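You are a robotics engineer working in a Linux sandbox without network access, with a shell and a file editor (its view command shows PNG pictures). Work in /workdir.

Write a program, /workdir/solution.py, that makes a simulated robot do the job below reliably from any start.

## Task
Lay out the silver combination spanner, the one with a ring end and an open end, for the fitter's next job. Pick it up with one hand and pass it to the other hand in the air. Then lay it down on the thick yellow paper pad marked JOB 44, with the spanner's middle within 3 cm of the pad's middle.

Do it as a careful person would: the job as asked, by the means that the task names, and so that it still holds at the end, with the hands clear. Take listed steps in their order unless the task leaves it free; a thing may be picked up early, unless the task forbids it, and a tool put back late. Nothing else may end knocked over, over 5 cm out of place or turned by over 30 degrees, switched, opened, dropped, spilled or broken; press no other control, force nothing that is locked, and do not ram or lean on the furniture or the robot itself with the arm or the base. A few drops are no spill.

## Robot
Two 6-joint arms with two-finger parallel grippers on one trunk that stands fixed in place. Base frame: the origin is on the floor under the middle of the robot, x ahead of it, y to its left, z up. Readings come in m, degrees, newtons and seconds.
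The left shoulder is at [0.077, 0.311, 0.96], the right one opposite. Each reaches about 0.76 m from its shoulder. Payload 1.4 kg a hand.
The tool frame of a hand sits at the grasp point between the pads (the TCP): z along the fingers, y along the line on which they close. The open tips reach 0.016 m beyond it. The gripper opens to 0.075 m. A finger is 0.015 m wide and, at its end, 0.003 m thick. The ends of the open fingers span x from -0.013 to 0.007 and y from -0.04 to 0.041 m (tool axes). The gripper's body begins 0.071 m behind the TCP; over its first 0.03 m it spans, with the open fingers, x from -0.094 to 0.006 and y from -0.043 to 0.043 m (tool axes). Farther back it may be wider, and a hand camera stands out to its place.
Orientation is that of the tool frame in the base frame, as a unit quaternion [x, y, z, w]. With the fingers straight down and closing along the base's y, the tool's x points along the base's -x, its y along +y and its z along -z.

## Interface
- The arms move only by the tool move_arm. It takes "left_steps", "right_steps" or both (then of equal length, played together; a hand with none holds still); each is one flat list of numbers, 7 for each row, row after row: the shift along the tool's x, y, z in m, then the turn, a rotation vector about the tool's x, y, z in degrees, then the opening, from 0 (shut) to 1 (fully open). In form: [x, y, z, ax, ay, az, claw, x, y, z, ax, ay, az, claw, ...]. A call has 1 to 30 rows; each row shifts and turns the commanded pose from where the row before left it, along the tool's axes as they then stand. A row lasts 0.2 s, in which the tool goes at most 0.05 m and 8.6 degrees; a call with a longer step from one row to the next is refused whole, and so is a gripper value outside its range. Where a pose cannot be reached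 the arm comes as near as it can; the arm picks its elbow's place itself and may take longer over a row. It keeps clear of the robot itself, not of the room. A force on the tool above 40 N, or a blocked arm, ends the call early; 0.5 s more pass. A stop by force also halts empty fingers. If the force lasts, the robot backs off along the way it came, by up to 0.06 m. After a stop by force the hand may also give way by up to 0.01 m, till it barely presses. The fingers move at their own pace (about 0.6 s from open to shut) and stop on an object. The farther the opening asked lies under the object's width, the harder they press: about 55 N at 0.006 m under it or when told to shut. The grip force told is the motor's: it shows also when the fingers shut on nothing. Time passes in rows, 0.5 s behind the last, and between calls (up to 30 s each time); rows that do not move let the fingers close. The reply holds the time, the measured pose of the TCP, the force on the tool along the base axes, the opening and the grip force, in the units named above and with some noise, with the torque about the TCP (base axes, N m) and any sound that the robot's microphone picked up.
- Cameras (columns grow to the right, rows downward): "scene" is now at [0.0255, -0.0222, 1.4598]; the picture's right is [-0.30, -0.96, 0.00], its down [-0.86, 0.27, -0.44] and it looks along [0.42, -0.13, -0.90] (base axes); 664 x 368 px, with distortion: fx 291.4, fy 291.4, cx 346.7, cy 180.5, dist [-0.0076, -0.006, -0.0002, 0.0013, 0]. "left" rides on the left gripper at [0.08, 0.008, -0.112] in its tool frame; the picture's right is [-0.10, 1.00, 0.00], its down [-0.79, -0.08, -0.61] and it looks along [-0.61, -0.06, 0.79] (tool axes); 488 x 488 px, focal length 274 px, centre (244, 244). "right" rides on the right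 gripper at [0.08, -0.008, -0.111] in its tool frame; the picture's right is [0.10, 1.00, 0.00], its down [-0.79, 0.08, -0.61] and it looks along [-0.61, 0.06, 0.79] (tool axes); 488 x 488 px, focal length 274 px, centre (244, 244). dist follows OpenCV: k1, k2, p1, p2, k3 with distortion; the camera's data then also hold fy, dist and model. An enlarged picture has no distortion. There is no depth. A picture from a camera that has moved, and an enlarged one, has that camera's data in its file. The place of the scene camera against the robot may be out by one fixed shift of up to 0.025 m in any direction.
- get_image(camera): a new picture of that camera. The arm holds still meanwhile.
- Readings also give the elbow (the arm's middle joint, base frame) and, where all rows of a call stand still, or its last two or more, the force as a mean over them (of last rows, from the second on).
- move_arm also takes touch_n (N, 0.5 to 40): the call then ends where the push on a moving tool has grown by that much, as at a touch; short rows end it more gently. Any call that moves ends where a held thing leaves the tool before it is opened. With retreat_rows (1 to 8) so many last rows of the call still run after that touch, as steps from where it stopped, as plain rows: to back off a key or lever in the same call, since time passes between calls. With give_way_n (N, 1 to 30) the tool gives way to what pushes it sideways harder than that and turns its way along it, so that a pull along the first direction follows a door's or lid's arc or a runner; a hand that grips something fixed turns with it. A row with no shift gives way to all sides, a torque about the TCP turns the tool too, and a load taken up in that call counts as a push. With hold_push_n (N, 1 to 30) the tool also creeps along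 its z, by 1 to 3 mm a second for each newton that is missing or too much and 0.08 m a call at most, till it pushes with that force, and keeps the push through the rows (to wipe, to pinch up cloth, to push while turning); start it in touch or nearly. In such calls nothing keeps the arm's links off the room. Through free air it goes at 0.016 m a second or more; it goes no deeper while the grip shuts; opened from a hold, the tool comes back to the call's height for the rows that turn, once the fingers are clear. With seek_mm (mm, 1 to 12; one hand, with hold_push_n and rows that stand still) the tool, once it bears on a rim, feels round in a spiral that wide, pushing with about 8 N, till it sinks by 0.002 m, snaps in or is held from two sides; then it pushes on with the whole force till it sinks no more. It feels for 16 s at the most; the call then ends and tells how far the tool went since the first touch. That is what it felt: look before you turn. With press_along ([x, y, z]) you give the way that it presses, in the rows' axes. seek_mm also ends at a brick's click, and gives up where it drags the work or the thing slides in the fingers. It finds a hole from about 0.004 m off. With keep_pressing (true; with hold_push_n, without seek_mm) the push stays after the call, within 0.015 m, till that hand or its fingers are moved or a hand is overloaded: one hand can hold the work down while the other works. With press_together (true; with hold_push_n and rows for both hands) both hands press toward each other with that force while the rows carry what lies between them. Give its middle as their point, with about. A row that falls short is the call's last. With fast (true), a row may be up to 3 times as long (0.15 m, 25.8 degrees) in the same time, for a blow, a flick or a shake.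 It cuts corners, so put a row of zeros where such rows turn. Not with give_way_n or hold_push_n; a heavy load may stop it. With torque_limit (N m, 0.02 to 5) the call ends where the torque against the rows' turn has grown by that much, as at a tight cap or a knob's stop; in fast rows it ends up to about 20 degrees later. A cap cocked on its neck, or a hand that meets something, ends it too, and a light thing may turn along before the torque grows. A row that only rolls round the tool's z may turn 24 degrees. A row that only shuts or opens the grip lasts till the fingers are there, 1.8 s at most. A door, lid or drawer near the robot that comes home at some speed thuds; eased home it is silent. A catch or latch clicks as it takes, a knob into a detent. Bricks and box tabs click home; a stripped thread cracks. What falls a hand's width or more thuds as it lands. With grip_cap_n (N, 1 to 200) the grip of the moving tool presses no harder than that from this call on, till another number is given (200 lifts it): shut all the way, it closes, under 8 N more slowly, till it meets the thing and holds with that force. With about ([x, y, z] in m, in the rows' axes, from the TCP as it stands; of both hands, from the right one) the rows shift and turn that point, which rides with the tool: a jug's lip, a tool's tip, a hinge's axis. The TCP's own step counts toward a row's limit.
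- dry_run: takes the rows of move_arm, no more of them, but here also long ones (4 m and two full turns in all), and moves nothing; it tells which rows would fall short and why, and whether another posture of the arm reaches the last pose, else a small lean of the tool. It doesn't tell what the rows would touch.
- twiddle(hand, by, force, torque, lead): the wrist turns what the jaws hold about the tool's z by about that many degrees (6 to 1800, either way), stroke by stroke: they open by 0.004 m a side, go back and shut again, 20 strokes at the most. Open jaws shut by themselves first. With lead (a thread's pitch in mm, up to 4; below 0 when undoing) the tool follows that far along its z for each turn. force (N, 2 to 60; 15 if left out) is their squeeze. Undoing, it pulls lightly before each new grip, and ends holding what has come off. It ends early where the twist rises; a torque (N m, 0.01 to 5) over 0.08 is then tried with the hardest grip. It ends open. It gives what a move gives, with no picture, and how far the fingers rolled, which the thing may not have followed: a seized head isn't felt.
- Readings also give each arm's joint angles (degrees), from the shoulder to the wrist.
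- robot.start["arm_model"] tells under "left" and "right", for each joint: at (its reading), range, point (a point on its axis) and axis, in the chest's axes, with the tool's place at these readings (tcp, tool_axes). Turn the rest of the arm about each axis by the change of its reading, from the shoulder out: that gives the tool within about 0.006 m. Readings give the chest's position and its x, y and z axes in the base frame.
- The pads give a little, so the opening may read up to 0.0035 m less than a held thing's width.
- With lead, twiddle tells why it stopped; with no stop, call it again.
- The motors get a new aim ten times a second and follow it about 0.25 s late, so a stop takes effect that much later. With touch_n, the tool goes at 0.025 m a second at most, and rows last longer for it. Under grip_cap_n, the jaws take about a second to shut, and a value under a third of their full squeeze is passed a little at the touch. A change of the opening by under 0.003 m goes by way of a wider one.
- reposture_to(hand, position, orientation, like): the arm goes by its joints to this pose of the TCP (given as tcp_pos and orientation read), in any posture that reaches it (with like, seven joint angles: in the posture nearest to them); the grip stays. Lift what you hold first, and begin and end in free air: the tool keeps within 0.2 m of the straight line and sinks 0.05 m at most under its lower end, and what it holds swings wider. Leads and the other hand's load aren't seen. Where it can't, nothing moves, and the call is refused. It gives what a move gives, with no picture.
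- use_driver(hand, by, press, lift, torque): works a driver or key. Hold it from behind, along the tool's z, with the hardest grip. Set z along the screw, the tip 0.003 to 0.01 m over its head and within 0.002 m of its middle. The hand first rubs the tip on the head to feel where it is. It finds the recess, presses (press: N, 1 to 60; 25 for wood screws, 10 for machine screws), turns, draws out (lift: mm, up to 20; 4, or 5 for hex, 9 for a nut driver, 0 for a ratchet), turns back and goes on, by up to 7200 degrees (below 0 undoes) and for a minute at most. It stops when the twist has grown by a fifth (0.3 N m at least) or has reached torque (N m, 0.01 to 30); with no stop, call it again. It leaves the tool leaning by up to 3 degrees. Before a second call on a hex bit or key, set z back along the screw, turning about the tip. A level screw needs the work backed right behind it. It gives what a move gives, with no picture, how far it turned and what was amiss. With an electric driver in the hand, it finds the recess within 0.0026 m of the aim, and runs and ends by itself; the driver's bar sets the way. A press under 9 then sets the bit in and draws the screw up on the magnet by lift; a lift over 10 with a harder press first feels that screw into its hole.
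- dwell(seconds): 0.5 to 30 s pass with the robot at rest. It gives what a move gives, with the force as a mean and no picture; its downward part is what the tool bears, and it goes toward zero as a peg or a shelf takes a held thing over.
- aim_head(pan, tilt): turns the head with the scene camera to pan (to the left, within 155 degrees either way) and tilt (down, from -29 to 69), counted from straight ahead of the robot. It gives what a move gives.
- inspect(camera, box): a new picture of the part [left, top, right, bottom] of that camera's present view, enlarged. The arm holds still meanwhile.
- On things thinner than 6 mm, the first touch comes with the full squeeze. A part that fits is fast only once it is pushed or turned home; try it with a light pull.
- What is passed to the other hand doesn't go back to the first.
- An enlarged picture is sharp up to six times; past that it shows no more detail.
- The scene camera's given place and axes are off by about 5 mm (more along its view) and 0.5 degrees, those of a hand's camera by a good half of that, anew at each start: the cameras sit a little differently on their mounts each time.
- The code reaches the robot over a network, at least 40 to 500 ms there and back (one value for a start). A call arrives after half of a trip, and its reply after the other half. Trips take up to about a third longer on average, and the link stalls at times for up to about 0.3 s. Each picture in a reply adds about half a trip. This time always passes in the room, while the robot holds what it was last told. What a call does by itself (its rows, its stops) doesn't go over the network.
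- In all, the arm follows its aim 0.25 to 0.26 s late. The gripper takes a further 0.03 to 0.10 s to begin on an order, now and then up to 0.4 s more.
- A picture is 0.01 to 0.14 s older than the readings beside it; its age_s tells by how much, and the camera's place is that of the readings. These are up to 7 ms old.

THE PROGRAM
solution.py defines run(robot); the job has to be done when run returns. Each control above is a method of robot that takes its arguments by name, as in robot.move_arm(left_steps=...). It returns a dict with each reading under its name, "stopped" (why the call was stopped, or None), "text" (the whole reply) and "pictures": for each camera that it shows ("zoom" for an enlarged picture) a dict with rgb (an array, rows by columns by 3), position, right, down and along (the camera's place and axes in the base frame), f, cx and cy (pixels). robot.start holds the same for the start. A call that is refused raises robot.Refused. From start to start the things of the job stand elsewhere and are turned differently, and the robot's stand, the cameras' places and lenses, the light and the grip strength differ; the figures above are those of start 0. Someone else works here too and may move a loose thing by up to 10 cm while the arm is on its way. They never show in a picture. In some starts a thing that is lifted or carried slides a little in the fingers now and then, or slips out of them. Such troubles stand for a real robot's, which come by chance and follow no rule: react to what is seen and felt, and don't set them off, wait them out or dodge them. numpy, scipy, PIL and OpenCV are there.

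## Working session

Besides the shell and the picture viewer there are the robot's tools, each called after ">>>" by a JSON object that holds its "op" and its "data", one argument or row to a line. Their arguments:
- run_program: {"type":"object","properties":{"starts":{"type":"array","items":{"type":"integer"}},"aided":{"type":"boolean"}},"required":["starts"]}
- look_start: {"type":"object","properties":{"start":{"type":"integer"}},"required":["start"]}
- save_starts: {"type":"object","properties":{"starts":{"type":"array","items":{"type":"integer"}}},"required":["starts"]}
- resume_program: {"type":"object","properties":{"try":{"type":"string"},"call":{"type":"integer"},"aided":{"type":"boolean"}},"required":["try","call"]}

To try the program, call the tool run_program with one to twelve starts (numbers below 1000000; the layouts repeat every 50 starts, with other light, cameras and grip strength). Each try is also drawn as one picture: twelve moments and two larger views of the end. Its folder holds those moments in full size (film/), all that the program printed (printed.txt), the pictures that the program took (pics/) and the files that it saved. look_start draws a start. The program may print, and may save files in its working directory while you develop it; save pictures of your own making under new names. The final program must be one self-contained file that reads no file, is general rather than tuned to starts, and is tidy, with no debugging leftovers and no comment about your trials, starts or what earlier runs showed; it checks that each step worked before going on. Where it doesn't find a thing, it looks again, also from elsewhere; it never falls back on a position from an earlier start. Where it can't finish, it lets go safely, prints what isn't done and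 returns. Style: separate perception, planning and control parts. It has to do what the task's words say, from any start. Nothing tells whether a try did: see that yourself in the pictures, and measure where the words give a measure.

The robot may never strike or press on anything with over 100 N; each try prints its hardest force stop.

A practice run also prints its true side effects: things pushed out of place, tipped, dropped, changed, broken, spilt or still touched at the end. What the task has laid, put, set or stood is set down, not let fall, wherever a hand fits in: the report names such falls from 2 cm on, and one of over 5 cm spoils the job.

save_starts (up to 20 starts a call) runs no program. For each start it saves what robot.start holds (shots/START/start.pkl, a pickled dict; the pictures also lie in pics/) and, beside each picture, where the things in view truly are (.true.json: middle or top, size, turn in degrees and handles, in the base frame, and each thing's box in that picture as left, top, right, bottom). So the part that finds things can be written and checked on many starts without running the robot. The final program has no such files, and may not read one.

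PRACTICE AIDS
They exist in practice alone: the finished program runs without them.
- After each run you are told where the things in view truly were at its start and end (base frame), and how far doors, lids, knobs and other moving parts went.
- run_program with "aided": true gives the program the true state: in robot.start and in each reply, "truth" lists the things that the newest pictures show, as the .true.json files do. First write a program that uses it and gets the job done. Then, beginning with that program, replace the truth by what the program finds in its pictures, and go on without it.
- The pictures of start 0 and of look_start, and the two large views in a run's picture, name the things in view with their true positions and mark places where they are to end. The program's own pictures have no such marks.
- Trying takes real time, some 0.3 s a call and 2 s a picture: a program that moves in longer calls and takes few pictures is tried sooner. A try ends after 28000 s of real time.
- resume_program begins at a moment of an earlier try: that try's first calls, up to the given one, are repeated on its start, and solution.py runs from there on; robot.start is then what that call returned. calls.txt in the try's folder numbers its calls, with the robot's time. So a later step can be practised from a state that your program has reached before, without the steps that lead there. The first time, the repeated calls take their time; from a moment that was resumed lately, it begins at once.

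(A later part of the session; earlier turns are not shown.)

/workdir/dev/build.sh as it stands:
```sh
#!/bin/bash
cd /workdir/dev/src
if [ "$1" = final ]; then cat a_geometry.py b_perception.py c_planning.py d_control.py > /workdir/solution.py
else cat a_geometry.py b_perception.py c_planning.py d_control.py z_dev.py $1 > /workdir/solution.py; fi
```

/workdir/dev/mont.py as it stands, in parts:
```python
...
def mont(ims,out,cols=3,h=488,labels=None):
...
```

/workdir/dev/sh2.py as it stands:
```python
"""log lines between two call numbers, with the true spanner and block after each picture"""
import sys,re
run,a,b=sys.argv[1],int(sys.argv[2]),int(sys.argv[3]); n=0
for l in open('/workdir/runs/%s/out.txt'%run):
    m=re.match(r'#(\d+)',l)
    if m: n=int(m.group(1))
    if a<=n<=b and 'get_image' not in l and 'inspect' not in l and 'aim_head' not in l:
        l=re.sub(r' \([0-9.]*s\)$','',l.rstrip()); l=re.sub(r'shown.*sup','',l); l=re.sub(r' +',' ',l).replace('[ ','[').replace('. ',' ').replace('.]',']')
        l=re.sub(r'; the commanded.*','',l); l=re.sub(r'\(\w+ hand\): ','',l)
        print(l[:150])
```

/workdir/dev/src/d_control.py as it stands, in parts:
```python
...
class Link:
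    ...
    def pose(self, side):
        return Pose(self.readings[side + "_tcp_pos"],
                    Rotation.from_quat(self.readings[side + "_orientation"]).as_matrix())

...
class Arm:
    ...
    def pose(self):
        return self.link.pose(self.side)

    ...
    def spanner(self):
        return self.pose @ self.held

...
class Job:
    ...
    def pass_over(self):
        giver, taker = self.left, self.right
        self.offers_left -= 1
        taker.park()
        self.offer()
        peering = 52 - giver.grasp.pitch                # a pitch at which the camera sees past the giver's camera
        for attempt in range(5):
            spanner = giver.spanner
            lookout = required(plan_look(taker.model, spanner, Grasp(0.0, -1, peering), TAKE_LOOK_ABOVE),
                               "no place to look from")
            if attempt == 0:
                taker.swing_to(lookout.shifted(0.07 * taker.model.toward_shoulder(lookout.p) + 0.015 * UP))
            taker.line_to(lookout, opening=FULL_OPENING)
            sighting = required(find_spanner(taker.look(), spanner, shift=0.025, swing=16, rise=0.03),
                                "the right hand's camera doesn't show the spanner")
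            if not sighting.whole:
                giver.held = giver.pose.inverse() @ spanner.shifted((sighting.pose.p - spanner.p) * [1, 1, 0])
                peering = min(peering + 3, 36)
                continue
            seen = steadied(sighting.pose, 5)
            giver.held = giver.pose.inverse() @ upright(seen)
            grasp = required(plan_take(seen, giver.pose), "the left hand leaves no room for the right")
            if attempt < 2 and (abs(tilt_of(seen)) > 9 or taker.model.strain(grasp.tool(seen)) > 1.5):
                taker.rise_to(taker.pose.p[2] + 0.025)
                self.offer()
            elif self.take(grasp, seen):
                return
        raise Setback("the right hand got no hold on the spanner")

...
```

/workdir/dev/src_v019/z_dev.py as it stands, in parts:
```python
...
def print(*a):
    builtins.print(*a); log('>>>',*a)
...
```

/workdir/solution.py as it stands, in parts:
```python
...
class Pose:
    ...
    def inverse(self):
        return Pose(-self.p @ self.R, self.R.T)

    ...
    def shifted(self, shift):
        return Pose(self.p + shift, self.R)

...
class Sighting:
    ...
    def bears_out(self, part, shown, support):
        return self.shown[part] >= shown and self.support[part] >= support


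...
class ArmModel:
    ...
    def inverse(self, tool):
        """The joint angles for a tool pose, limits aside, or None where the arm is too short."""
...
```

>>> {"op": "run_program", "data": {
  "starts": [203,205,206,207,208,209,212,213,214,215,216,217]
}}

```text
start 203: the program ran to its end; ended at 124 s after 45 calls; force stops 0; side effects: none; picture: runs/023_start203/film.png
truly, at the start (base frame, m): spanner middle [0.63, 0.1, 0.792], turned -90.0 degrees; job card pad middle [0.654, -0.258, 0.764], turned 13.0 degrees; nut driver middle [0.6, 0.323, 0.775], turned -90.0 degrees; sponge middle [0.55, 0.72, 0.776]
truly, at the end (base frame, m): spanner middle [0.667, -0.256, 0.77], turned -117.0 degrees; job card pad middle [0.655, -0.253, 0.764], turned 14.0 degrees; nut driver middle [0.6, 0.323, 0.775], turned -90.0 degrees; sponge middle [0.55, 0.72, 0.776]
truly, parts that move: gauge slider slides from 0 (shut) to 98 (open) mm: 0 at the start, 0 to 0 on the way, 0 at the end; bend key slides from 0 (shut) to 5 (open) mm: -0 at the start, -0 to -0 on the way, -0 at the end; control switch turns from -45 (shut) to 45 (open) degrees: 45 at the start, 45 to 45 on the way, 45 at the end
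The spanner's middle lies 1.0 cm from the pad's.
Done: the spanner was passed from the left hand to the right and lies on the pad.

start 205: the program ran to its end; ended at 147 s after 58 calls; force stops 0; side effects: none; picture: runs/023_start205/film.png
truly, at the start (base frame, m): spanner middle [0.58, 0.15, 0.792], turned -90.0 degrees; job card pad middle [0.577, -0.122, 0.764], turned 129.0 degrees; sanding block middle [0.58, 0.15, 0.775], turned -90.0 degrees; nut driver middle [0.657, 0.43, 0.775], turned -90.0 degrees
truly, at the end (base frame, m): spanner middle [0.584, -0.12, 0.77], turned -106.0 degrees; job card pad middle [0.584, -0.118, 0.764], turned 128.0 degrees; sponge middle [0.5, 0.77, 0.776]; nut driver middle [0.657, 0.43, 0.775], turned -90.0 degrees
truly, parts that move: gauge slider slides from 0 (shut) to 98 (open) mm: 0 at the start, 0 to 0 on the way, 0 at the end
Setback: the right arm's move ended early: stopped in row 5 (right hand): the held thing left the tool; the commanded pose is now the measured one.
The spanner's middle lies 0.4 cm from the pad's.
Done: the spanner was passed from the left hand to the right and lies on the pad.

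start 206: the program ran to its end; ended at 117 s after 45 calls; force stops 0; side effects: none; picture: runs/023_start206/film.png
truly, at the start (base frame, m): spanner middle [0.63, 0.1, 0.792], turned -90.0 degrees; job card pad middle [0.592, -0.086, 0.764], turned 152.0 degrees; nut driver middle [0.507, 0.38, 0.775], turned -90.0 degrees; sanding block middle [0.63, 0.1, 0.775], turned -90.0 degrees
truly, at the end (base frame, m): spanner middle [0.601, -0.084, 0.77], turned -97.0 degrees; job card pad middle [0.591, -0.08, 0.764], turned 151.0 degrees; nut driver middle [0.507, 0.38, 0.775], turned -90.0 degrees; sponge middle [0.55, 0.72, 0.776]
truly, parts that move: gauge slider slides from 0 (shut) to 98 (open) mm: 0 at the start, 0 to 0 on the way, 0 at the end
The spanner's middle lies 1.0 cm from the pad's.
Done: the spanner was passed from the left hand to the right and lies on the pad.

start 207: the program ran to its end; ended at 115 s after 45 calls; force stops 0; side effects: none; picture: runs/023_start207/film.png
truly, at the start (base frame, m): spanner middle [0.58, 0.05, 0.792], turned -90.0 degrees; job card pad middle [0.456, -0.048, 0.764], turned -86.0 degrees; nut driver middle [0.443, 0.33, 0.775], turned -90.0 degrees; sanding block middle [0.58, 0.05, 0.775], turned -90.0 degrees
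truly, at the end (base frame, m): spanner middle [0.453, -0.037, 0.77], turned -82.0 degrees; job card pad middle [0.451, -0.042, 0.764], turned -83.0 degrees; nut driver middle [0.443, 0.33, 0.775], turned -90.0 degrees; sponge middle [0.5, 0.67, 0.776]
truly, parts that move: gauge slider slides from 0 (shut) to 98 (open) mm: 0 at the start, 0 to 0 on the way, 0 at the end
The spanner's middle lies 0.5 cm from the pad's.
Done: the spanner was passed from the left hand to the right and lies on the pad.

start 208: the program ran to its end; ended at 123 s after 48 calls; force stops 0; side effects: none; picture: runs/023_start208/film.png
truly, at the start (base frame, m): spanner middle [0.53, 0.1, 0.792], turned -90.0 degrees; job card pad middle [0.519, -0.095, 0.764], turned 87.0 degrees; sanding block middle [0.53, 0.1, 0.775], turned -90.0 degrees; nut driver middle [0.5, 0.454, 0.775], turned -90.0 degrees; angle bracket middle [0.718, 0.12, 0.787], turned -87.0 degrees; channel bracket middle [0.72, 0.26, 0.775], turned -93.0 degrees
truly, at the end (base frame, m): spanner middle [0.45, -0.047, 0.771], turned -86.0 degrees; job card pad middle [0.453, -0.049, 0.764], turned 91.0 degrees; nut driver middle [0.5, 0.454, 0.775], turned -90.0 degrees; sponge middle [0.45, 0.72, 0.776]
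truly, parts that move: gauge slider slides from 0 (shut) to 98 (open) mm: 0 at the start, 0 to 0 on the way, 0 at the end; parts scale tare button slides from 0 (shut) to 2 (open) mm: -0 at the start, -0 to -0 on the way, -0 at the end
The spanner's middle lies 0.5 cm from the pad's.
Done: the spanner was passed from the left hand to the right and lies on the pad.

start 209: the program ran to its end; ended at 114 s after 42 calls; force stops 0; side effects: none; picture: runs/023_start209/film.png
truly, at the start (base frame, m): spanner middle [0.58, 0.15, 0.792], turned -90.0 degrees; job card pad middle [0.49, -0.107, 0.764], turned -107.0 degrees; nut driver middle [0.447, 0.43, 0.775], turned -90.0 degrees; sponge middle [0.5, 0.77, 0.776]
truly, at the end (base frame, m): spanner middle [0.497, -0.103, 0.771], turned -102.0 degrees; job card pad middle [0.496, -0.102, 0.764], turned -107.0 degrees; nut driver middle [0.447, 0.43, 0.775], turned -90.0 degrees; sponge middle [0.5, 0.77, 0.776]
truly, parts that move: gauge slider slides from 0 (shut) to 98 (open) mm: 0 at the start, 0 to 0 on the way, 0 at the end; parts scale tare button slides from 0 (shut) to 2 (open) mm: -0 at the start, -0 to -0 on the way, -0 at the end
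The spanner's middle lies 0.2 cm from the pad's.
Done: the spanner was passed from the left hand to the right and lies on the pad.

start 212: the program ran to its end; ended at 112 s after 38 calls; force stops 0; side effects: none; picture: runs/023_start212/film.png
truly, at the start (base frame, m): spanner middle [0.58, 0.05, 0.792], turned -90.0 degrees; job card pad middle [0.638, -0.163, 0.764], turned 100.0 degrees; sanding block middle [0.58, 0.05, 0.775], turned -90.0 degrees; nut driver middle [0.55, 0.379, 0.775], turned -90.0 degrees
truly, at the end (base frame, m): spanner middle [0.639, -0.157, 0.772], turned -104.0 degrees; job card pad middle [0.637, -0.158, 0.764], turned 101.0 degrees; sponge middle [0.5, 0.67, 0.776]; nut driver middle [0.55, 0.379, 0.775], turned -90.0 degrees
truly, parts that move: gauge slider slides from 0 (shut) to 98 (open) mm: 0 at the start, 0 to 0 on the way, 0 at the end
The spanner's middle lies 0.3 cm from the pad's.
Done: the spanner was passed from the left hand to the right and lies on the pad.

start 213: the program ran to its end; ended at 127 s after 45 calls; force stops 0; side effects: none; picture: runs/023_start213/film.png
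truly, at the start (base frame, m): spanner middle [0.58, 0.15, 0.792], turned -90.0 degrees; job card pad middle [0.603, -0.114, 0.764], turned -93.0 degrees; sponge middle [0.5, 0.77, 0.776]; nut driver middle [0.649, 0.43, 0.775], turned -90.0 degrees; sanding block middle [0.58, 0.15, 0.775], turned -90.0 degrees
truly, at the end (base frame, m): spanner middle [0.607, -0.109, 0.771], turned -98.0 degrees; job card pad middle [0.601, -0.109, 0.764], turned -93.0 degrees; sponge middle [0.5, 0.77, 0.776]; nut driver middle [0.649, 0.43, 0.775], turned -90.0 degrees
truly, parts that move: gauge slider slides from 0 (shut) to 98 (open) mm: 0 at the start, 0 to 0 on the way, 0 at the end
The spanner's middle lies 0.5 cm from the pad's.
Done: the spanner was passed from the left hand to the right and lies on the pad.

start 214: the program ran to its end; ended at 116 s after 44 calls; force stops 0; side effects: none; picture: runs/023_start214/film.png
truly, at the start (base frame, m): spanner middle [0.58, 0.1, 0.792], turned -90.0 degrees; job card pad middle [0.621, -0.053, 0.764], turned -132.0 degrees; sanding block middle [0.58, 0.1, 0.775], turned -90.0 degrees
truly, at the end (base frame, m): spanner middle [0.631, -0.05, 0.772], turned -100.0 degrees; job card pad middle [0.623, -0.047, 0.764], turned -132.0 degrees; sponge middle [0.5, 0.72, 0.776]; nut driver middle [0.634, 0.38, 0.775], turned -90.0 degrees
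truly, parts that move: gauge slider slides from 0 (shut) to 98 (open) mm: 0 at the start, 0 to 0 on the way, 0 at the end
The spanner's middle lies 0.9 cm from the pad's.
Done: the spanner was passed from the left hand to the right and lies on the pad.

start 215: the program ran to its end; ended at 120 s after 41 calls; force stops 0; side effects: none; picture: runs/023_start215/film.png
truly, at the start (base frame, m): spanner middle [0.58, 0.15, 0.792], turned -90.0 degrees; job card pad middle [0.497, -0.037, 0.764], turned 178.0 degrees; sanding block middle [0.58, 0.15, 0.775], turned -90.0 degrees; nut driver middle [0.55, 0.473, 0.775], turned -90.0 degrees
truly, at the end (base frame, m): spanner middle [0.503, -0.032, 0.77], turned -95.0 degrees; job card pad middle [0.503, -0.032, 0.764], turned 178.0 degrees; nut driver middle [0.55, 0.473, 0.775], turned -90.0 degrees; sponge middle [0.5, 0.77, 0.776]
truly, parts that move: gauge slider slides from 0 (shut) to 98 (open) mm: 0 at the start, 0 to 0 on the way, 0 at the end
The spanner's middle lies 0.2 cm from the pad's.
Done: the spanner was passed from the left hand to the right and lies on the pad.

start 216: the program ran to its end; ended at 117 s after 41 calls; force stops 0; side effects: none; picture: runs/023_start216/film.png
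truly, at the start (base frame, m): spanner middle [0.58, 0.15, 0.792], turned -90.0 degrees; job card pad middle [0.537, -0.04, 0.764], turned -12.0 degrees; sanding block middle [0.58, 0.15, 0.775], turned -90.0 degrees; nut driver middle [0.55, 0.382, 0.775], turned -90.0 degrees; sponge middle [0.5, 0.77, 0.776]
truly, at the end (base frame, m): spanner middle [0.488, -0.111, 0.77], turned -93.0 degrees; job card pad middle [0.486, -0.108, 0.764], turned -14.0 degrees; nut driver middle [0.55, 0.382, 0.775], turned -90.0 degrees; sponge middle [0.5, 0.77, 0.776]
truly, parts that move: gauge slider slides from 0 (shut) to 98 (open) mm: 0 at the start, 0 to 0 on the way, 0 at the end
The spanner's middle lies 0.3 cm from the pad's.
Done: the spanner was passed from the left hand to the right and lies on the pad.

start 217: the program ran to its end; ended at 127 s after 46 calls; force stops 0; side effects: none; picture: runs/023_start217/film.png
truly, at the start (base frame, m): spanner middle [0.63, 0.1, 0.792], turned -90.0 degrees; job card pad middle [0.613, -0.153, 0.764], turned -100.0 degrees; nut driver middle [0.529, 0.38, 0.775], turned -90.0 degrees; sponge middle [0.55, 0.72, 0.776]
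truly, at the end (base frame, m): spanner middle [0.621, -0.149, 0.771], turned -106.0 degrees; job card pad middle [0.611, -0.147, 0.764], turned -102.0 degrees; nut driver middle [0.529, 0.38, 0.775], turned -90.0 degrees; sponge middle [0.55, 0.72, 0.776]
truly, parts that move: gauge slider slides from 0 (shut) to 98 (open) mm: 0 at the start, 0 to 0 on the way, 0 at the end
The spanner's middle lies 0.9 cm from the pad's.
Done: the spanner was passed from the left hand to the right and lies on the pad.
```

View /workdir/runs/023_start205/film.png

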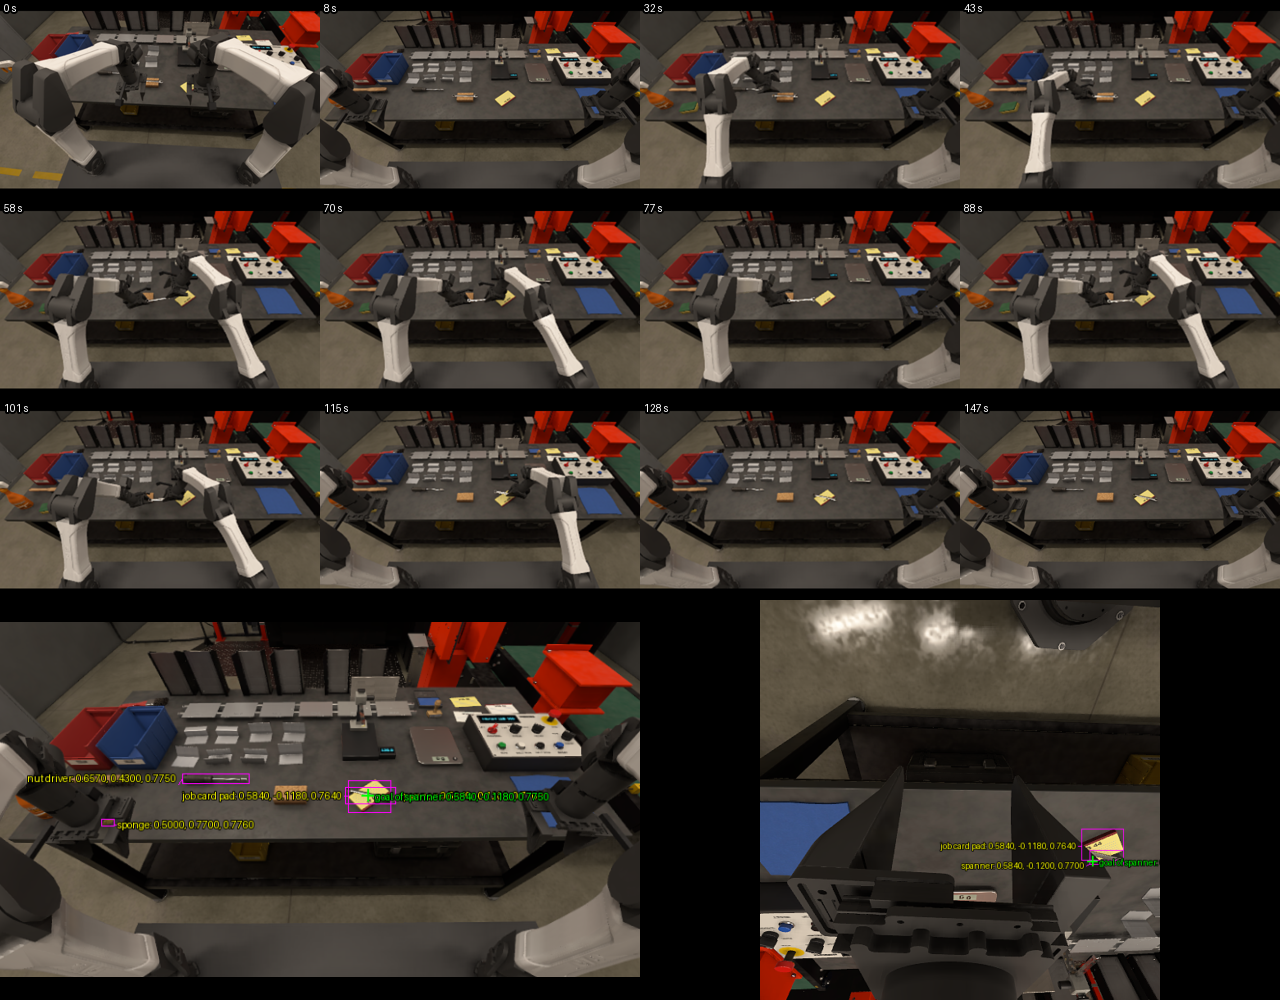

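View /workdir/runs/023_start208/film.png

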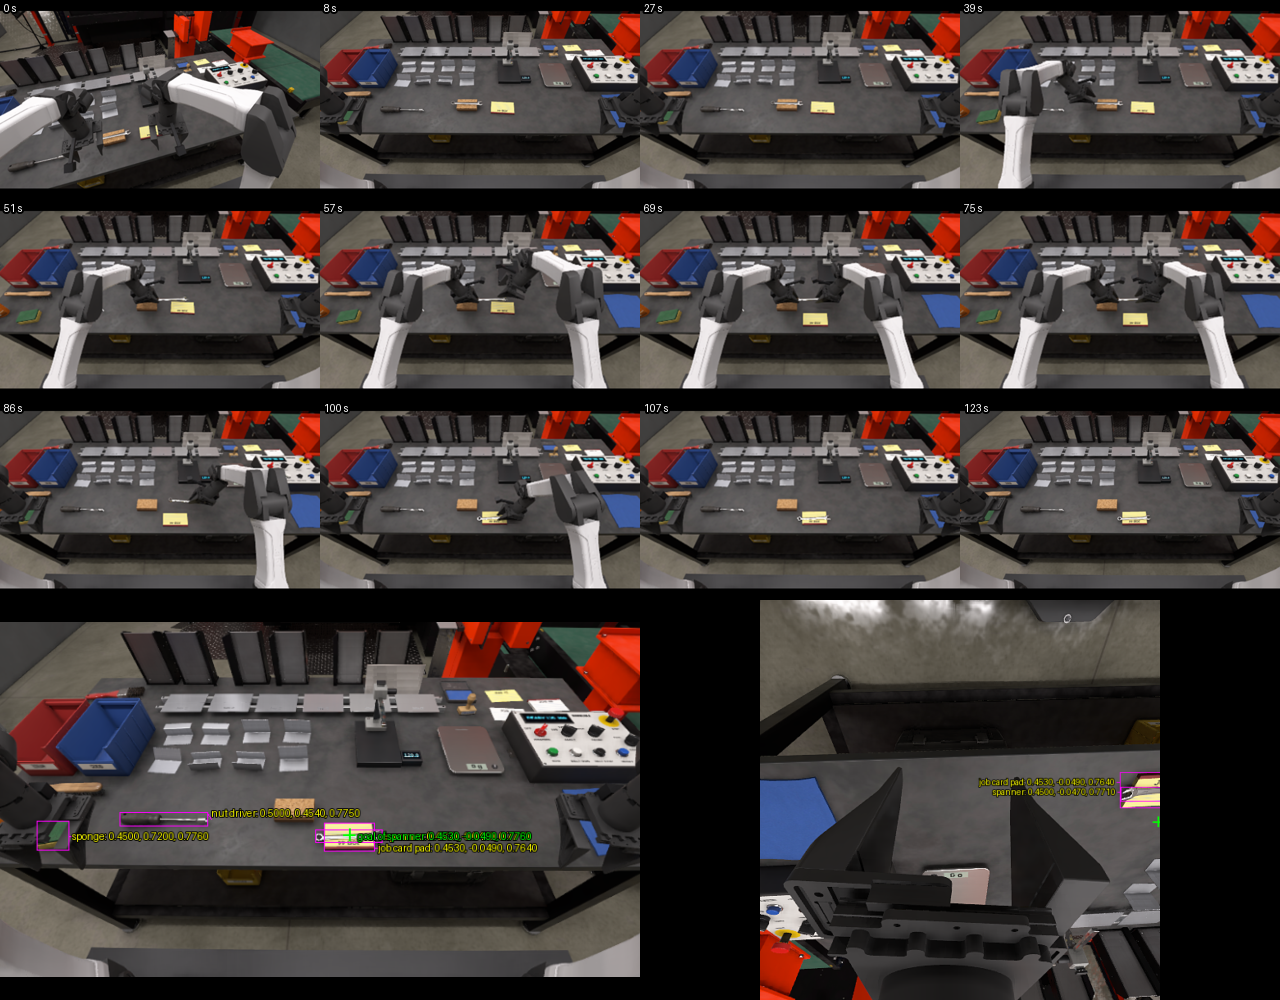

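```bash
cd /workdir; cut -c1-170 runs/023_start205/calls.txt | sed -n 20,62p; ls runs/023_start208 runs/023_start208/pics
```

```text
20 58.8 s move_arm
21 59.9 s move_arm
22 60.0 s get_image
23 64.8 s move_arm
24 65.9 s move_arm
25 67.1 s move_arm
26 68.2 s move_arm
27 70.0 s move_arm
28 71.2 s move_arm
29 72.6 s move_arm
30 77.3 s move_arm
31 78.4 s move_arm
32 82.6 s move_arm
33 84.3 s move_arm
34 84.4 s get_image
35 88.2 s move_arm
36 89.4 s move_arm
37 90.6 s move_arm
38 90.7 s get_image
39 95.5 s move_arm
40 96.7 s move_arm
41 98.1 s move_arm
42 101.0 s move_arm
43 102.2 s move_arm
44 103.8 s move_arm
45 104.9 s move_arm
46 109.1 s move_arm
47 112.3 s move_arm
48 112.4 s get_image
49 115.2 s move_arm
50 116.3 s move_arm
51 117.9 s move_arm
52 118.9 s move_arm
53 118.9 s get_image
54 121.7 s move_arm
55 124.1 s move_arm
56 128.5 s move_arm
57 128.5 s inspect
58 147.1 s inspect
runs/023_start208:
calls.txt
film
film.png
pics
printed.txt
solution.py

runs/023_start208/pics:
000_left.json
000_left.png
000_right.json
000_right.png
000_scene.json
000_scene.png
005_scene.json
005_scene.png
006_zoom.json
006_zoom.png
007_zoom.json
007_zoom.png
011_left.json
011_left.png
014_left.json
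014_left.png
026_right.json
026_right.png
049_right.json
049_right.png
051_right.json
051_right.png
056_right.json
056_right.png
062_zoom.json
062_zoom.png
063_zoom.json
063_zoom.png
```

```bash
cd /workdir; dev/build.sh
```

```text
(no output)
```

>>> {"op": "run_program", "data": {
  "starts": [205],
  "aided": true
}}

```text
start 205: the program ran to its end; ended at 115 s after 45 calls; force stops 0; side effects: none; picture: runs/024_start205/film.png
truly, at the start (base frame, m): spanner middle [0.58, 0.15, 0.792], turned -90.0 degrees; job card pad middle [0.577, -0.122, 0.764], turned 129.0 degrees; sanding block middle [0.58, 0.15, 0.775], turned -90.0 degrees; nut driver middle [0.657, 0.43, 0.775], turned -90.0 degrees
truly, at the end (base frame, m): spanner middle [0.585, -0.122, 0.77], turned -104.0 degrees; job card pad middle [0.585, -0.118, 0.764], turned 128.0 degrees; sponge middle [0.5, 0.77, 0.776]; nut driver middle [0.657, 0.43, 0.775], turned -90.0 degrees
truly, parts that move: gauge slider slides from 0 (shut) to 98 (open) mm: 0 at the start, 0 to 0 on the way, 0 at the end
The spanner's middle lies 0.6 cm from the pad's.
Done: the spanner was passed from the left hand to the right and lies on the pad.
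```

```bash
cd /workdir; python3 dev/sh2.py 024_start205 12 40 | cut -c1-200; cat dev/mont.py; ls runs/023_start205/pics runs/023_start205/film; grep -h "find_spanner" -B3 runs/022_*/out.txt | grep -A3 "right rows" | grep find_spanner | cut -c1-130
```

```text
#12 t37.2 left rows4 [0.582 0.226 0.79 ] w0.0409 F [-2 -0 2] [-4 75 0 36 70 64 82]
#13 t39.9 left rows7 [0.583 0.226 0.786] w0.0183 F [-4 -1 -0] [-4 76 0 36 69 64 82]
#14 t41.6 left rows6 [0.57 0.227 0.829] w0.0183 F [-3 -2 -2] [-4 69 0 40 73 64 82]
 plan_take place 0.010 f-1 p26 r0.0 sk0 rest0
 plan_offer [0.518 0.04 0.84 ] y-80.0 t0.0 up1.00
#15 t44.5 left rows11 [0.502 0.119 0.831] w0.0183 F [6 0 -2] [10 40 0 94 35 67 112]
#16 t48.7 right rows18 [0.458 -0.023 0.915] w0.0751 F [-4 -2 -0] [22 38 0 77 56 64 103]
#17 t50.5 right rows6 [0.519 0.017 0.904] w0.0751 F [-8 -4 -2] [23 60 0 42 69 64 105]
 find_spanner [0.515 0.052 0.842] y-74.5 t-2.5 up1.00 whole1 h0.66 r0.83 s1.00 | true [0.518 0.045 0.841] y-77 t1
 plan_take place 0.020 f-1 p26 r0.0 sk0 rest0
#19 t55.7 right rows4 [0.512 0.013 0.92 ] w0.0751 F [1 0 -1] [23 59 0 39 74 64 105]
 plan_take place 0.020 f-1 p26 r0.0 sk0 rest0
 plan_offer [0.518 0.04 0.84 ] y-80.0 t-0.0 up1.00
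#20 t56.9 left rows3 [0.509 0.11 0.829] w0.0183 F [-3 0 0] [11 42 0 91 34 68 107]
#21 t58.1 right rows3 [0.516 0.016 0.91 ] w0.0751 F [5 -0 1] [23 60 0 40 71 64 104]
 find_spanner [0.517 0.042 0.841] y-78.8 t-4.9 up1.00 whole0 h0.55 r0.84 s0.96 | true [0.518 0.035 0.838] y-82 t5
#23 t62.8 right rows2 [0.516 0.011 0.9 ] w0.0751 F [8 3 0] [22 59 0 44 68 62 103]
 find_spanner [0.518 0.039 0.841] y-79.5 t-3.6 up1.00 whole1 h0.55 r0.77 s0.95 | true [0.518 0.035 0.838] y-82 t5
 plan_take place 0.015 f-1 p26 r0.0 sk0 rest0
#25 t67.9 right rows3 [0.521 0.018 0.883] w0.0408 F [-12 -5 -1] [23 68 0 29 76 64 104]
#26 t69.0 right rows3 [0.52 0.018 0.853] w0.0408 F [10 3 -0] [23 69 0 34 72 64 104]
#27 t70.0 right rows2 [0.521 0.02 0.847] w0.0408 F [14 4 -0] [24 68 0 38 68 65 105]
#28 t72.6 right rows8 [0.52 0.02 0.85] w0.0138 F [1 -0 1] [24 68 0 38 69 65 105]
#29 t73.8 left rows2 [0.511 0.109 0.829] w0.0377 F [-0 1 0] [11 42 0 91 34 68 107]
#30 t75.3 left rows5 [0.502 0.15 0.849] w0.0377 F [4 -0 -0] [6 37 0 94 38 67 101]
#31 t76.5 left rows3 [0.496 0.151 0.856] w0.0377 F [0 0 -2] [6 36 0 93 40 67 101]
#32 t80.7 left rows18 [0.273 0.469 0.978] w0.0750 F [3 1 2] [-33 8 0 97 76 90 -33]
 plan_lay [0.581 -0.126 0.779] y-100.0 t-0.0 up1.00 tcp [0.578 -0.145 0.788]
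#33 t83.9 right rows13 [0.575 -0.146 0.826] w0.0138 F [12 0 0] [5 60 0 58 57 66 106]
 track_spanner [0.577 -0.122 0.817] y-100.3 t1.0 up1.00 | true [0.581 -0.127 0.814] y-101 t4
 find_pad [0.577 -0.119 0.768] y130.7 t-2.1 up1.00 whole1 f1.00 l1.00 r1.00 t1.00 | true [0.577 -0.122 0.764] y129 t0
 plan_lay [0.577 -0.119 0.771] y-100.0 t0.0 up1.00 tcp [0.575 -0.143 0.78 ]
#35 t87.5 right rows4 [0.575 -0.145 0.811] w0.0138 F [2 -1 -0] [5 60 0 61 52 66 106]
#36 t88.4 right rows2 [0.576 -0.144 0.805] w0.0138 F [-2 -0 1] [5 61 0 61 51 65 106]
#37 t90.0 right rows5 [0.578 -0.143 0.789] w0.0138 F [1 -0 2] [5 62 0 62 48 65 106]
#38 t91.0 right rows2 [0.579 -0.141 0.788] w0.0138 F [-2 -1 5] [5 63 0 62 47 64 106]
#39 t91.9 right rows2 [0.581 -0.14 0.788] w0.0138 F [-1 -1 5] [5 63 0 62 46 64 106]
 track_spanner [0.583 -0.118 0.779] y-99.2 t-1.8 up1.00 | true [0.589 -0.122 0.779] y-101 t8
 find_pad [0.579 -0.113 0.765] y131.4 t-2.6 up1.00 whole1 f1.00 l1.00 r1.00 t1.00 | true [0.582 -0.118 0.764] y129 t0
import sys,pickle,numpy as np,cv2
from PIL import Image
def mont(ims,out,cols=3,h=488,labels=None):
    o=[]
    for i,im in enumerate(ims):
        s=min(h/im.shape[0],h/im.shape[1]); im=cv2.resize(im,None,fx=s,fy=s,interpolation=cv2.INTER_AREA if s<1 else cv2.INTER_CUBIC)
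        c=np.zeros((h,h,3),np.uint8); c[:im.shape[0],:im.shape[1]]=im[:h,:h]
        if labels: cv2.putText(c,str(labels[i]),(4,h-8),0,0.55,(255,255,0),1,cv2.LINE_AA)
        o.append(c)
    while len(o)%cols: o.append(np.zeros_like(o[0]))
    Image.fromarray(np.vstack([np.hstack(o[i:i+cols]) for i in range(0,len(o),cols)])).save(out)
if __name__=='__main__':
    P=pickle.load(open(sys.argv[1]+'/pics.pkl','rb')); ix=[int(a) for a in sys.argv[2:]]
    mont([P[i]['pic']['rgb'] for i in ix],'/workdir/dev/v.png',labels=['%d %s'%(i,P[i]['tag']) for i in ix],cols=3 if len(ix)!=4 else 2)
runs/023_start205/film:
00_0s.png
01_8s.png
02_32s.png
03_43s.png
04_58s.png
05_70s.png
06_77s.png
07_88s.png
08_101s.png
09_115s.png
10_128s.png
11_147s.png

runs/023_start205/pics:
000_left.json
000_left.png
000_right.json
000_right.png
000_scene.json
000_scene.png
005_scene.json
005_scene.png
006_zoom.json
006_zoom.png
007_zoom.json
007_zoom.png
011_left.json
011_left.png
014_left.json
014_left.png
024_right.json
024_right.png
029_right.json
029_right.png
045_right.json
045_right.png
050_right.json
050_right.png
063_right.json
063_right.png
069_right.json
069_right.png
075_zoom.json
075_zoom.png
076_zoom.json
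076_zoom.png
    find_spanner [0.504 0.041 0.838] y-82.2 t-2.8 up1.00 whole1 shown h1.00 r1.00 s1.00 sup h0.61 r0.79 s0.87 (2.4s)
    find_spanner [ 0.519 -0.051  0.819] y-90.2 t-8.9 up0.99 whole1 shown h1.00 r1.00 s1.00 sup h0.73 r0.92 s0.98 (2.4s)
    find_spanner [ 0.541 -0.054  0.837] y-90.1 t-3.8 up1.00 whole1 shown h1.00 r1.00 s1.00 sup h0.72 r0.76 s1.00 (1.7s)
    find_spanner [ 0.512 -0.047  0.839] y-95.1 t-7.6 up0.99 whole1 shown h1.00 r1.00 s1.00 sup h0.75 r0.81 s0.99 (2.0s)
    find_spanner [ 0.544 -0.055  0.829] y-90.2 t-5.7 up0.99 whole1 shown h1.00 r1.00 s1.00 sup h0.75 r0.86 s0.97 (2.0s)
    find_spanner [0.502 0.051 0.83 ] y-77.3 t-5.8 up0.99 whole1 shown h1.00 r1.00 s1.00 sup h0.78 r0.87 s1.00 (2.2s)
    find_spanner [ 0.505 -0.047  0.804] y-89.4 t-4.0 up1.00 whole1 shown h1.00 r1.00 s1.00 sup h0.75 r0.70 s1.00 (2.3s)
    find_spanner [ 0.545 -0.047  0.817] y-88.1 t-2.4 up1.00 whole1 shown h1.00 r1.00 s1.00 sup h0.65 r0.64 s0.93 (1.9s)
    find_spanner [ 0.545 -0.037  0.766] y-107.0 t-5.2 up1.00 whole1 shown h1.00 r1.00 s1.00 sup h0.81 r0.97 s0.99 (1.8s)
    find_spanner [ 0.564 -0.133  0.762] y-105.0 t-2.8 up1.00 whole1 shown h1.00 r1.00 s1.00 sup h0.78 r0.88 s0.99 (2.0s)
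    find_spanner [ 0.544 -0.051  0.819] y-94.0 t-3.1 up1.00 whole1 shown h1.00 r1.00 s1.00 sup h0.72 r0.69 s0.99 (2.7s)
    find_spanner [ 0.519 -0.053  0.82 ] y-89.0 t-2.2 up1.00 whole1 shown h1.00 r1.00 s1.00 sup h0.66 r0.71 s0.99 (2.1s)
    find_spanner [ 0.538 -0.053  0.837] y-90.9 t-7.6 up0.99 whole1 shown h1.00 r1.00 s1.00 sup h0.65 r0.91 s0.99 (2.5s)
    find_spanner [0.498 0.049 0.833] y-81.2 t-8.0 up0.99 whole1 shown h1.00 r1.00 s1.00 sup h0.71 r0.82 s1.00 (3.5s)
```

```bash
cd /workdir; cat > dev/t22.py <<'E'
import glob,re,numpy as np
rows=[]
for f in sorted(glob.glob('runs/0[12]*/out.txt')):
    if int(f[5:8])<13: continue
    cam=None; offered=False
    for l in open(f):
        if 'get_image' in l: cam='right' if 'right' in l else 'left' if 'left' in l else 'scene'
        if 'inspect' in l: cam='scene'
        if 'plan_offer' in l: offered=True
        if 'plan_lay' in l or 'plan_pick' in l: offered=False
        if 'find_spanner' in l and 'None' not in l.split('|')[0]:
            m=re.search(r'shown h([\d.]+) r([\d.]+) s([\d.]+) sup h([\d.]+) r([\d.]+) s([\d.]+)',l)
            if m: rows.append((f[5:-8],'pass' if offered and cam=='right' else cam,[float(x) for x in m.groups()],l.strip()))
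        elif 'find_spanner' in l: rows.append((f[5:-8],'pass' if offered and cam=='right' else cam,None,l.strip()))
for kind in ('pass','left','right','scene'):
    a=np.array([r[2] for r in rows if r[1]==kind and r[2]])
    print(kind,len(a),'None',sum(1 for r in rows if r[1]==kind and not r[2]))
    for n,c in (('h',3),('r',4),('s',5)): print('  ',n,np.percentile(a[:,c],[0,5,10,25,50,90]).round(2))
for r in rows:
    if r[1]=='pass' and (not r[2] or min(r[2][3:5])<0.6 or min(r[2][:2])<0.7): print(r[0],re.sub(' +',' ',r[3])[:170])
E
python3 dev/t22.py
```

```text
pass 78 None 26
   h [0.48 0.55 0.6  0.65 0.7  0.77]
   r [0.13 0.57 0.65 0.71 0.77 0.89]
   s [0.73 0.87 0.94 0.98 0.99 1.  ]
left 96 None 0
   h [0.7  0.76 0.78 0.84 0.86 0.9 ]
   r [0.69 0.75 0.76 0.82 0.87 0.93]
   s [0.63 0.99 0.99 1.   1.   1.  ]
right 112 None 89
   h [0.43 0.46 0.47 0.52 0.81 0.87]
   r [0.33 0.52 0.56 0.58 0.85 0.92]
   s [0.64 0.68 0.79 0.86 0.99 1.  ]
scene 240 None 71
   h [0.52 0.61 0.65 0.7  0.73 0.8 ]
   r [0.42 0.72 0.76 0.82 0.89 0.94]
   s [0.63 0.72 0.74 0.75 0.78 0.92]
013_start14 find_spanner [ 0.51 -0.037 0.825] y-84.9 t-1.9 up1.00 whole0 shown h1.00 r1.00 s1.00 sup h0.51 r0.77 s0.99 | true [ 0.515 -0.041 0.832] y-90 t3 (1.4s)
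013_start14 find_spanner [ 0.51 -0.037 0.825] y-84.8 t-1.8 up1.00 whole0 shown h1.00 r1.00 s1.00 sup h0.54 r0.80 s0.99 | true [ 0.515 -0.041 0.832] y-90 t3 (1.3s)
013_start19 find_spanner [ 0.54 -0.05 0.818] y-89.1 t-0.8 up1.00 whole0 shown h1.00 r1.00 s1.00 sup h0.66 r0.55 s0.99 | true [ 0.545 -0.051 0.821] y-90 t12 (1.6s)
014_start24 find_spanner [ 0.537 -0.05 0.813] y-96.9 t-4.6 up1.00 whole0 shown h1.00 r1.00 s1.00 sup h0.48 r0.72 s0.87 (1.5s)
014_start24 find_spanner [ 0.536 -0.051 0.815] y-97.3 t-4.4 up1.00 whole1 shown h1.00 r1.00 s1.00 sup h0.59 r0.83 s0.86 (1.4s)
014_start26 find_spanner None (1.6s)
014_start26 find_spanner None (2.4s)
014_start26 find_spanner None (1.7s)
014_start26 find_spanner None (1.6s)
014_start26 find_spanner None (1.5s)
014_start26 find_spanner None (3.0s)
014_start26 find_spanner None (1.9s)
014_start26 find_spanner None (1.6s)
014_start26 find_spanner None (1.7s)
014_start26 find_spanner None (1.7s)
014_start26 find_spanner None (1.7s)
014_start26 find_spanner None (1.5s)
014_start26 find_spanner None (1.6s)
014_start26 find_spanner None (1.8s)
014_start26 find_spanner None (1.6s)
014_start26 find_spanner None (1.5s)
014_start26 find_spanner None (1.5s)
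014_start26 find_spanner None (1.6s)
014_start26 find_spanner None (1.5s)
014_start26 find_spanner None (1.6s)
014_start26 find_spanner None (1.6s)
014_start26 find_spanner None (1.8s)
014_start26 find_spanner None (1.7s)
014_start26 find_spanner None (2.4s)
014_start26 find_spanner None (1.5s)
014_start26 find_spanner None (1.7s)
014_start28 find_spanner [ 0.547 -0.05 0.835] y-91.9 t7.1 up0.99 whole1 shown h1.00 r1.00 s1.00 sup h0.64 r0.57 s0.97 (1.5s)
017_start18 find_spanner [ 0.526 -0.027 0.806] y-88.3 t-2.9 up1.00 whole1 shown h1.00 r1.00 s1.00 sup h0.73 r0.56 s1.00 | true [ 0.528 -0.025 0.809] y-88 t7 (2.6s)
018_start19 find_spanner [ 0.533 -0.031 0.821] y-88.9 t-0.6 up1.00 whole0 shown h1.00 r1.00 s1.00 sup h0.64 r0.29 s1.00 | true [ 0.537 -0.032 0.825] y-90 t1 (1.3s)
018_start19 find_spanner [ 0.534 -0.037 0.795] y-89.7 t22.7 up0.92 whole0 shown h1.00 r1.00 s1.00 sup h0.69 r0.13 s0.98 | true [ 0.537 -0.032 0.825] y-90 t1 (1.5s)
021_start51 find_spanner [ 0.525 -0.058 0.819] y-90.6 t-4.3 up1.00 whole0 shown h1.00 r1.00 s1.00 sup h0.55 r0.85 s0.99 | true [ 0.516 -0.058 0.823] y-89 t3 (1.8s)
021_start51 find_spanner [ 0.526 -0.061 0.82 ] y-90.7 t-3.8 up1.00 whole0 shown h1.00 r1.00 s1.00 sup h0.53 r0.84 s1.00 | true [ 0.516 -0.058 0.823] y-89 t3 (1.6s)
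024_start205 find_spanner [0.517 0.042 0.841] y-78.8 t-4.9 up1.00 whole0 shown h1.00 r1.00 s1.00 sup h0.55 r0.84 s0.96 | true [0.518 0.035 0.838] y-82 t5 (3.5s)
024_start205 find_spanner [0.518 0.039 0.841] y-79.5 t-3.6 up1.00 whole1 shown h1.00 r1.00 s1.00 sup h0.55 r0.77 s0.95 | true [0.518 0.035 0.838] y-82 t5 (3.7s)
```

```bash
cd /workdir; python3 - <<'E'
import sys; sys.path.insert(0,'dev')
from mont import mont
from PIL import Image; import numpy as np
P='runs/023_start205/pics/'
n=['024_right','029_right','045_right','050_right']
mont([np.array(Image.open(P+a+'.png').convert('RGB')) for a in n],'dev/v.png',cols=2,labels=n)
E
```

```text
(no output)
```

View /workdir/dev/v.png

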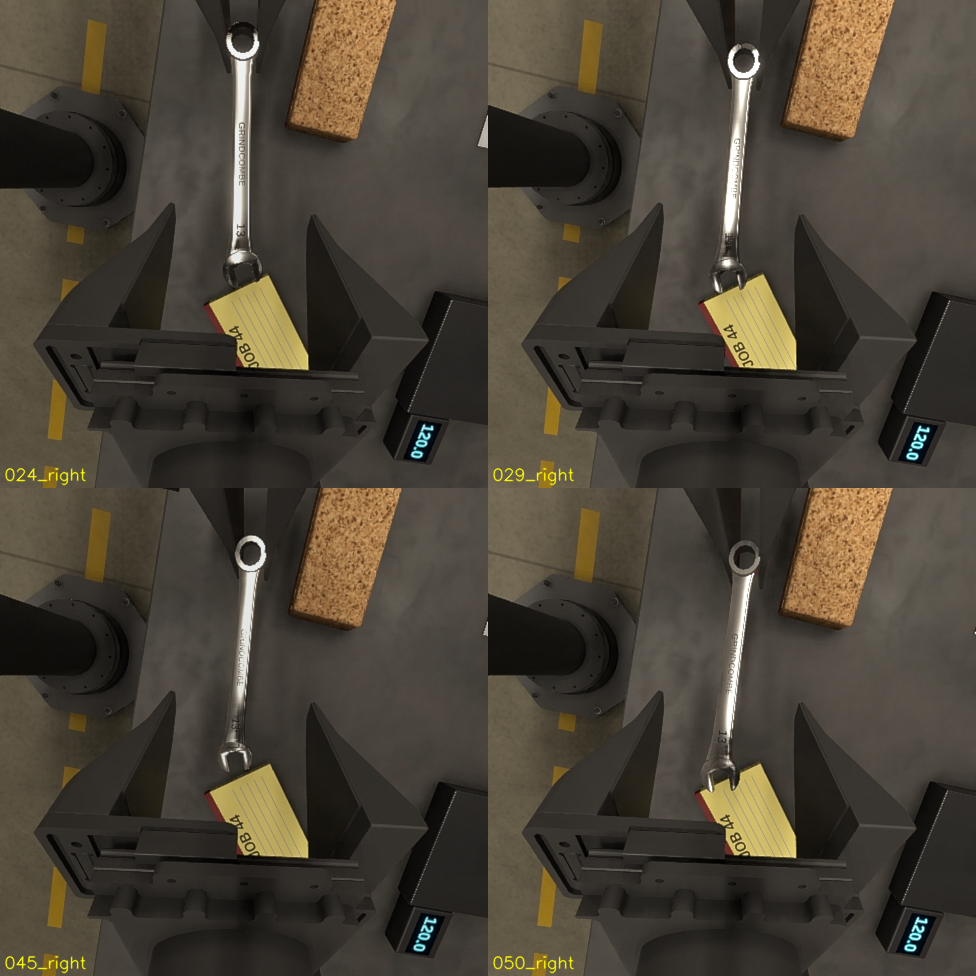

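```bash
cd /workdir; python3 - <<'E'
p='dev/src/d_control.py'; s=open(p).read()
old="""            if not sighting.whole:
                giver.held = giver.pose.inverse() @ spanner.shifted("""
new="""            if not all(sighting.bears_out(end, shown=0.6, support=0.45) for end in ("ring", "head")):
                giver.held = giver.pose.inverse() @ spanner.shifted("""
assert old in s; s=s.replace(old,new)
open(p,'w').write(s)
E
dev/build.sh final; awk 'length>120' solution.py; python3 -c "import ast;ast.parse(open('/workdir/solution.py').read())"; grep -nE "open\(|pickle|truth|log\(|import " solution.py; tail -8 solution.py; cp solution.py dev/final_v025.py
```

```text
6:import collections
7:import functools
8:import itertools
10:import cv2
11:import numpy as np
12:from scipy.spatial.transform import Rotation


def run(robot):
    job = Job(robot)
    if job.work():
        print("Done: the spanner was passed from the left hand to the right and lies on the pad.")
    else:
        job.wind_up()
```

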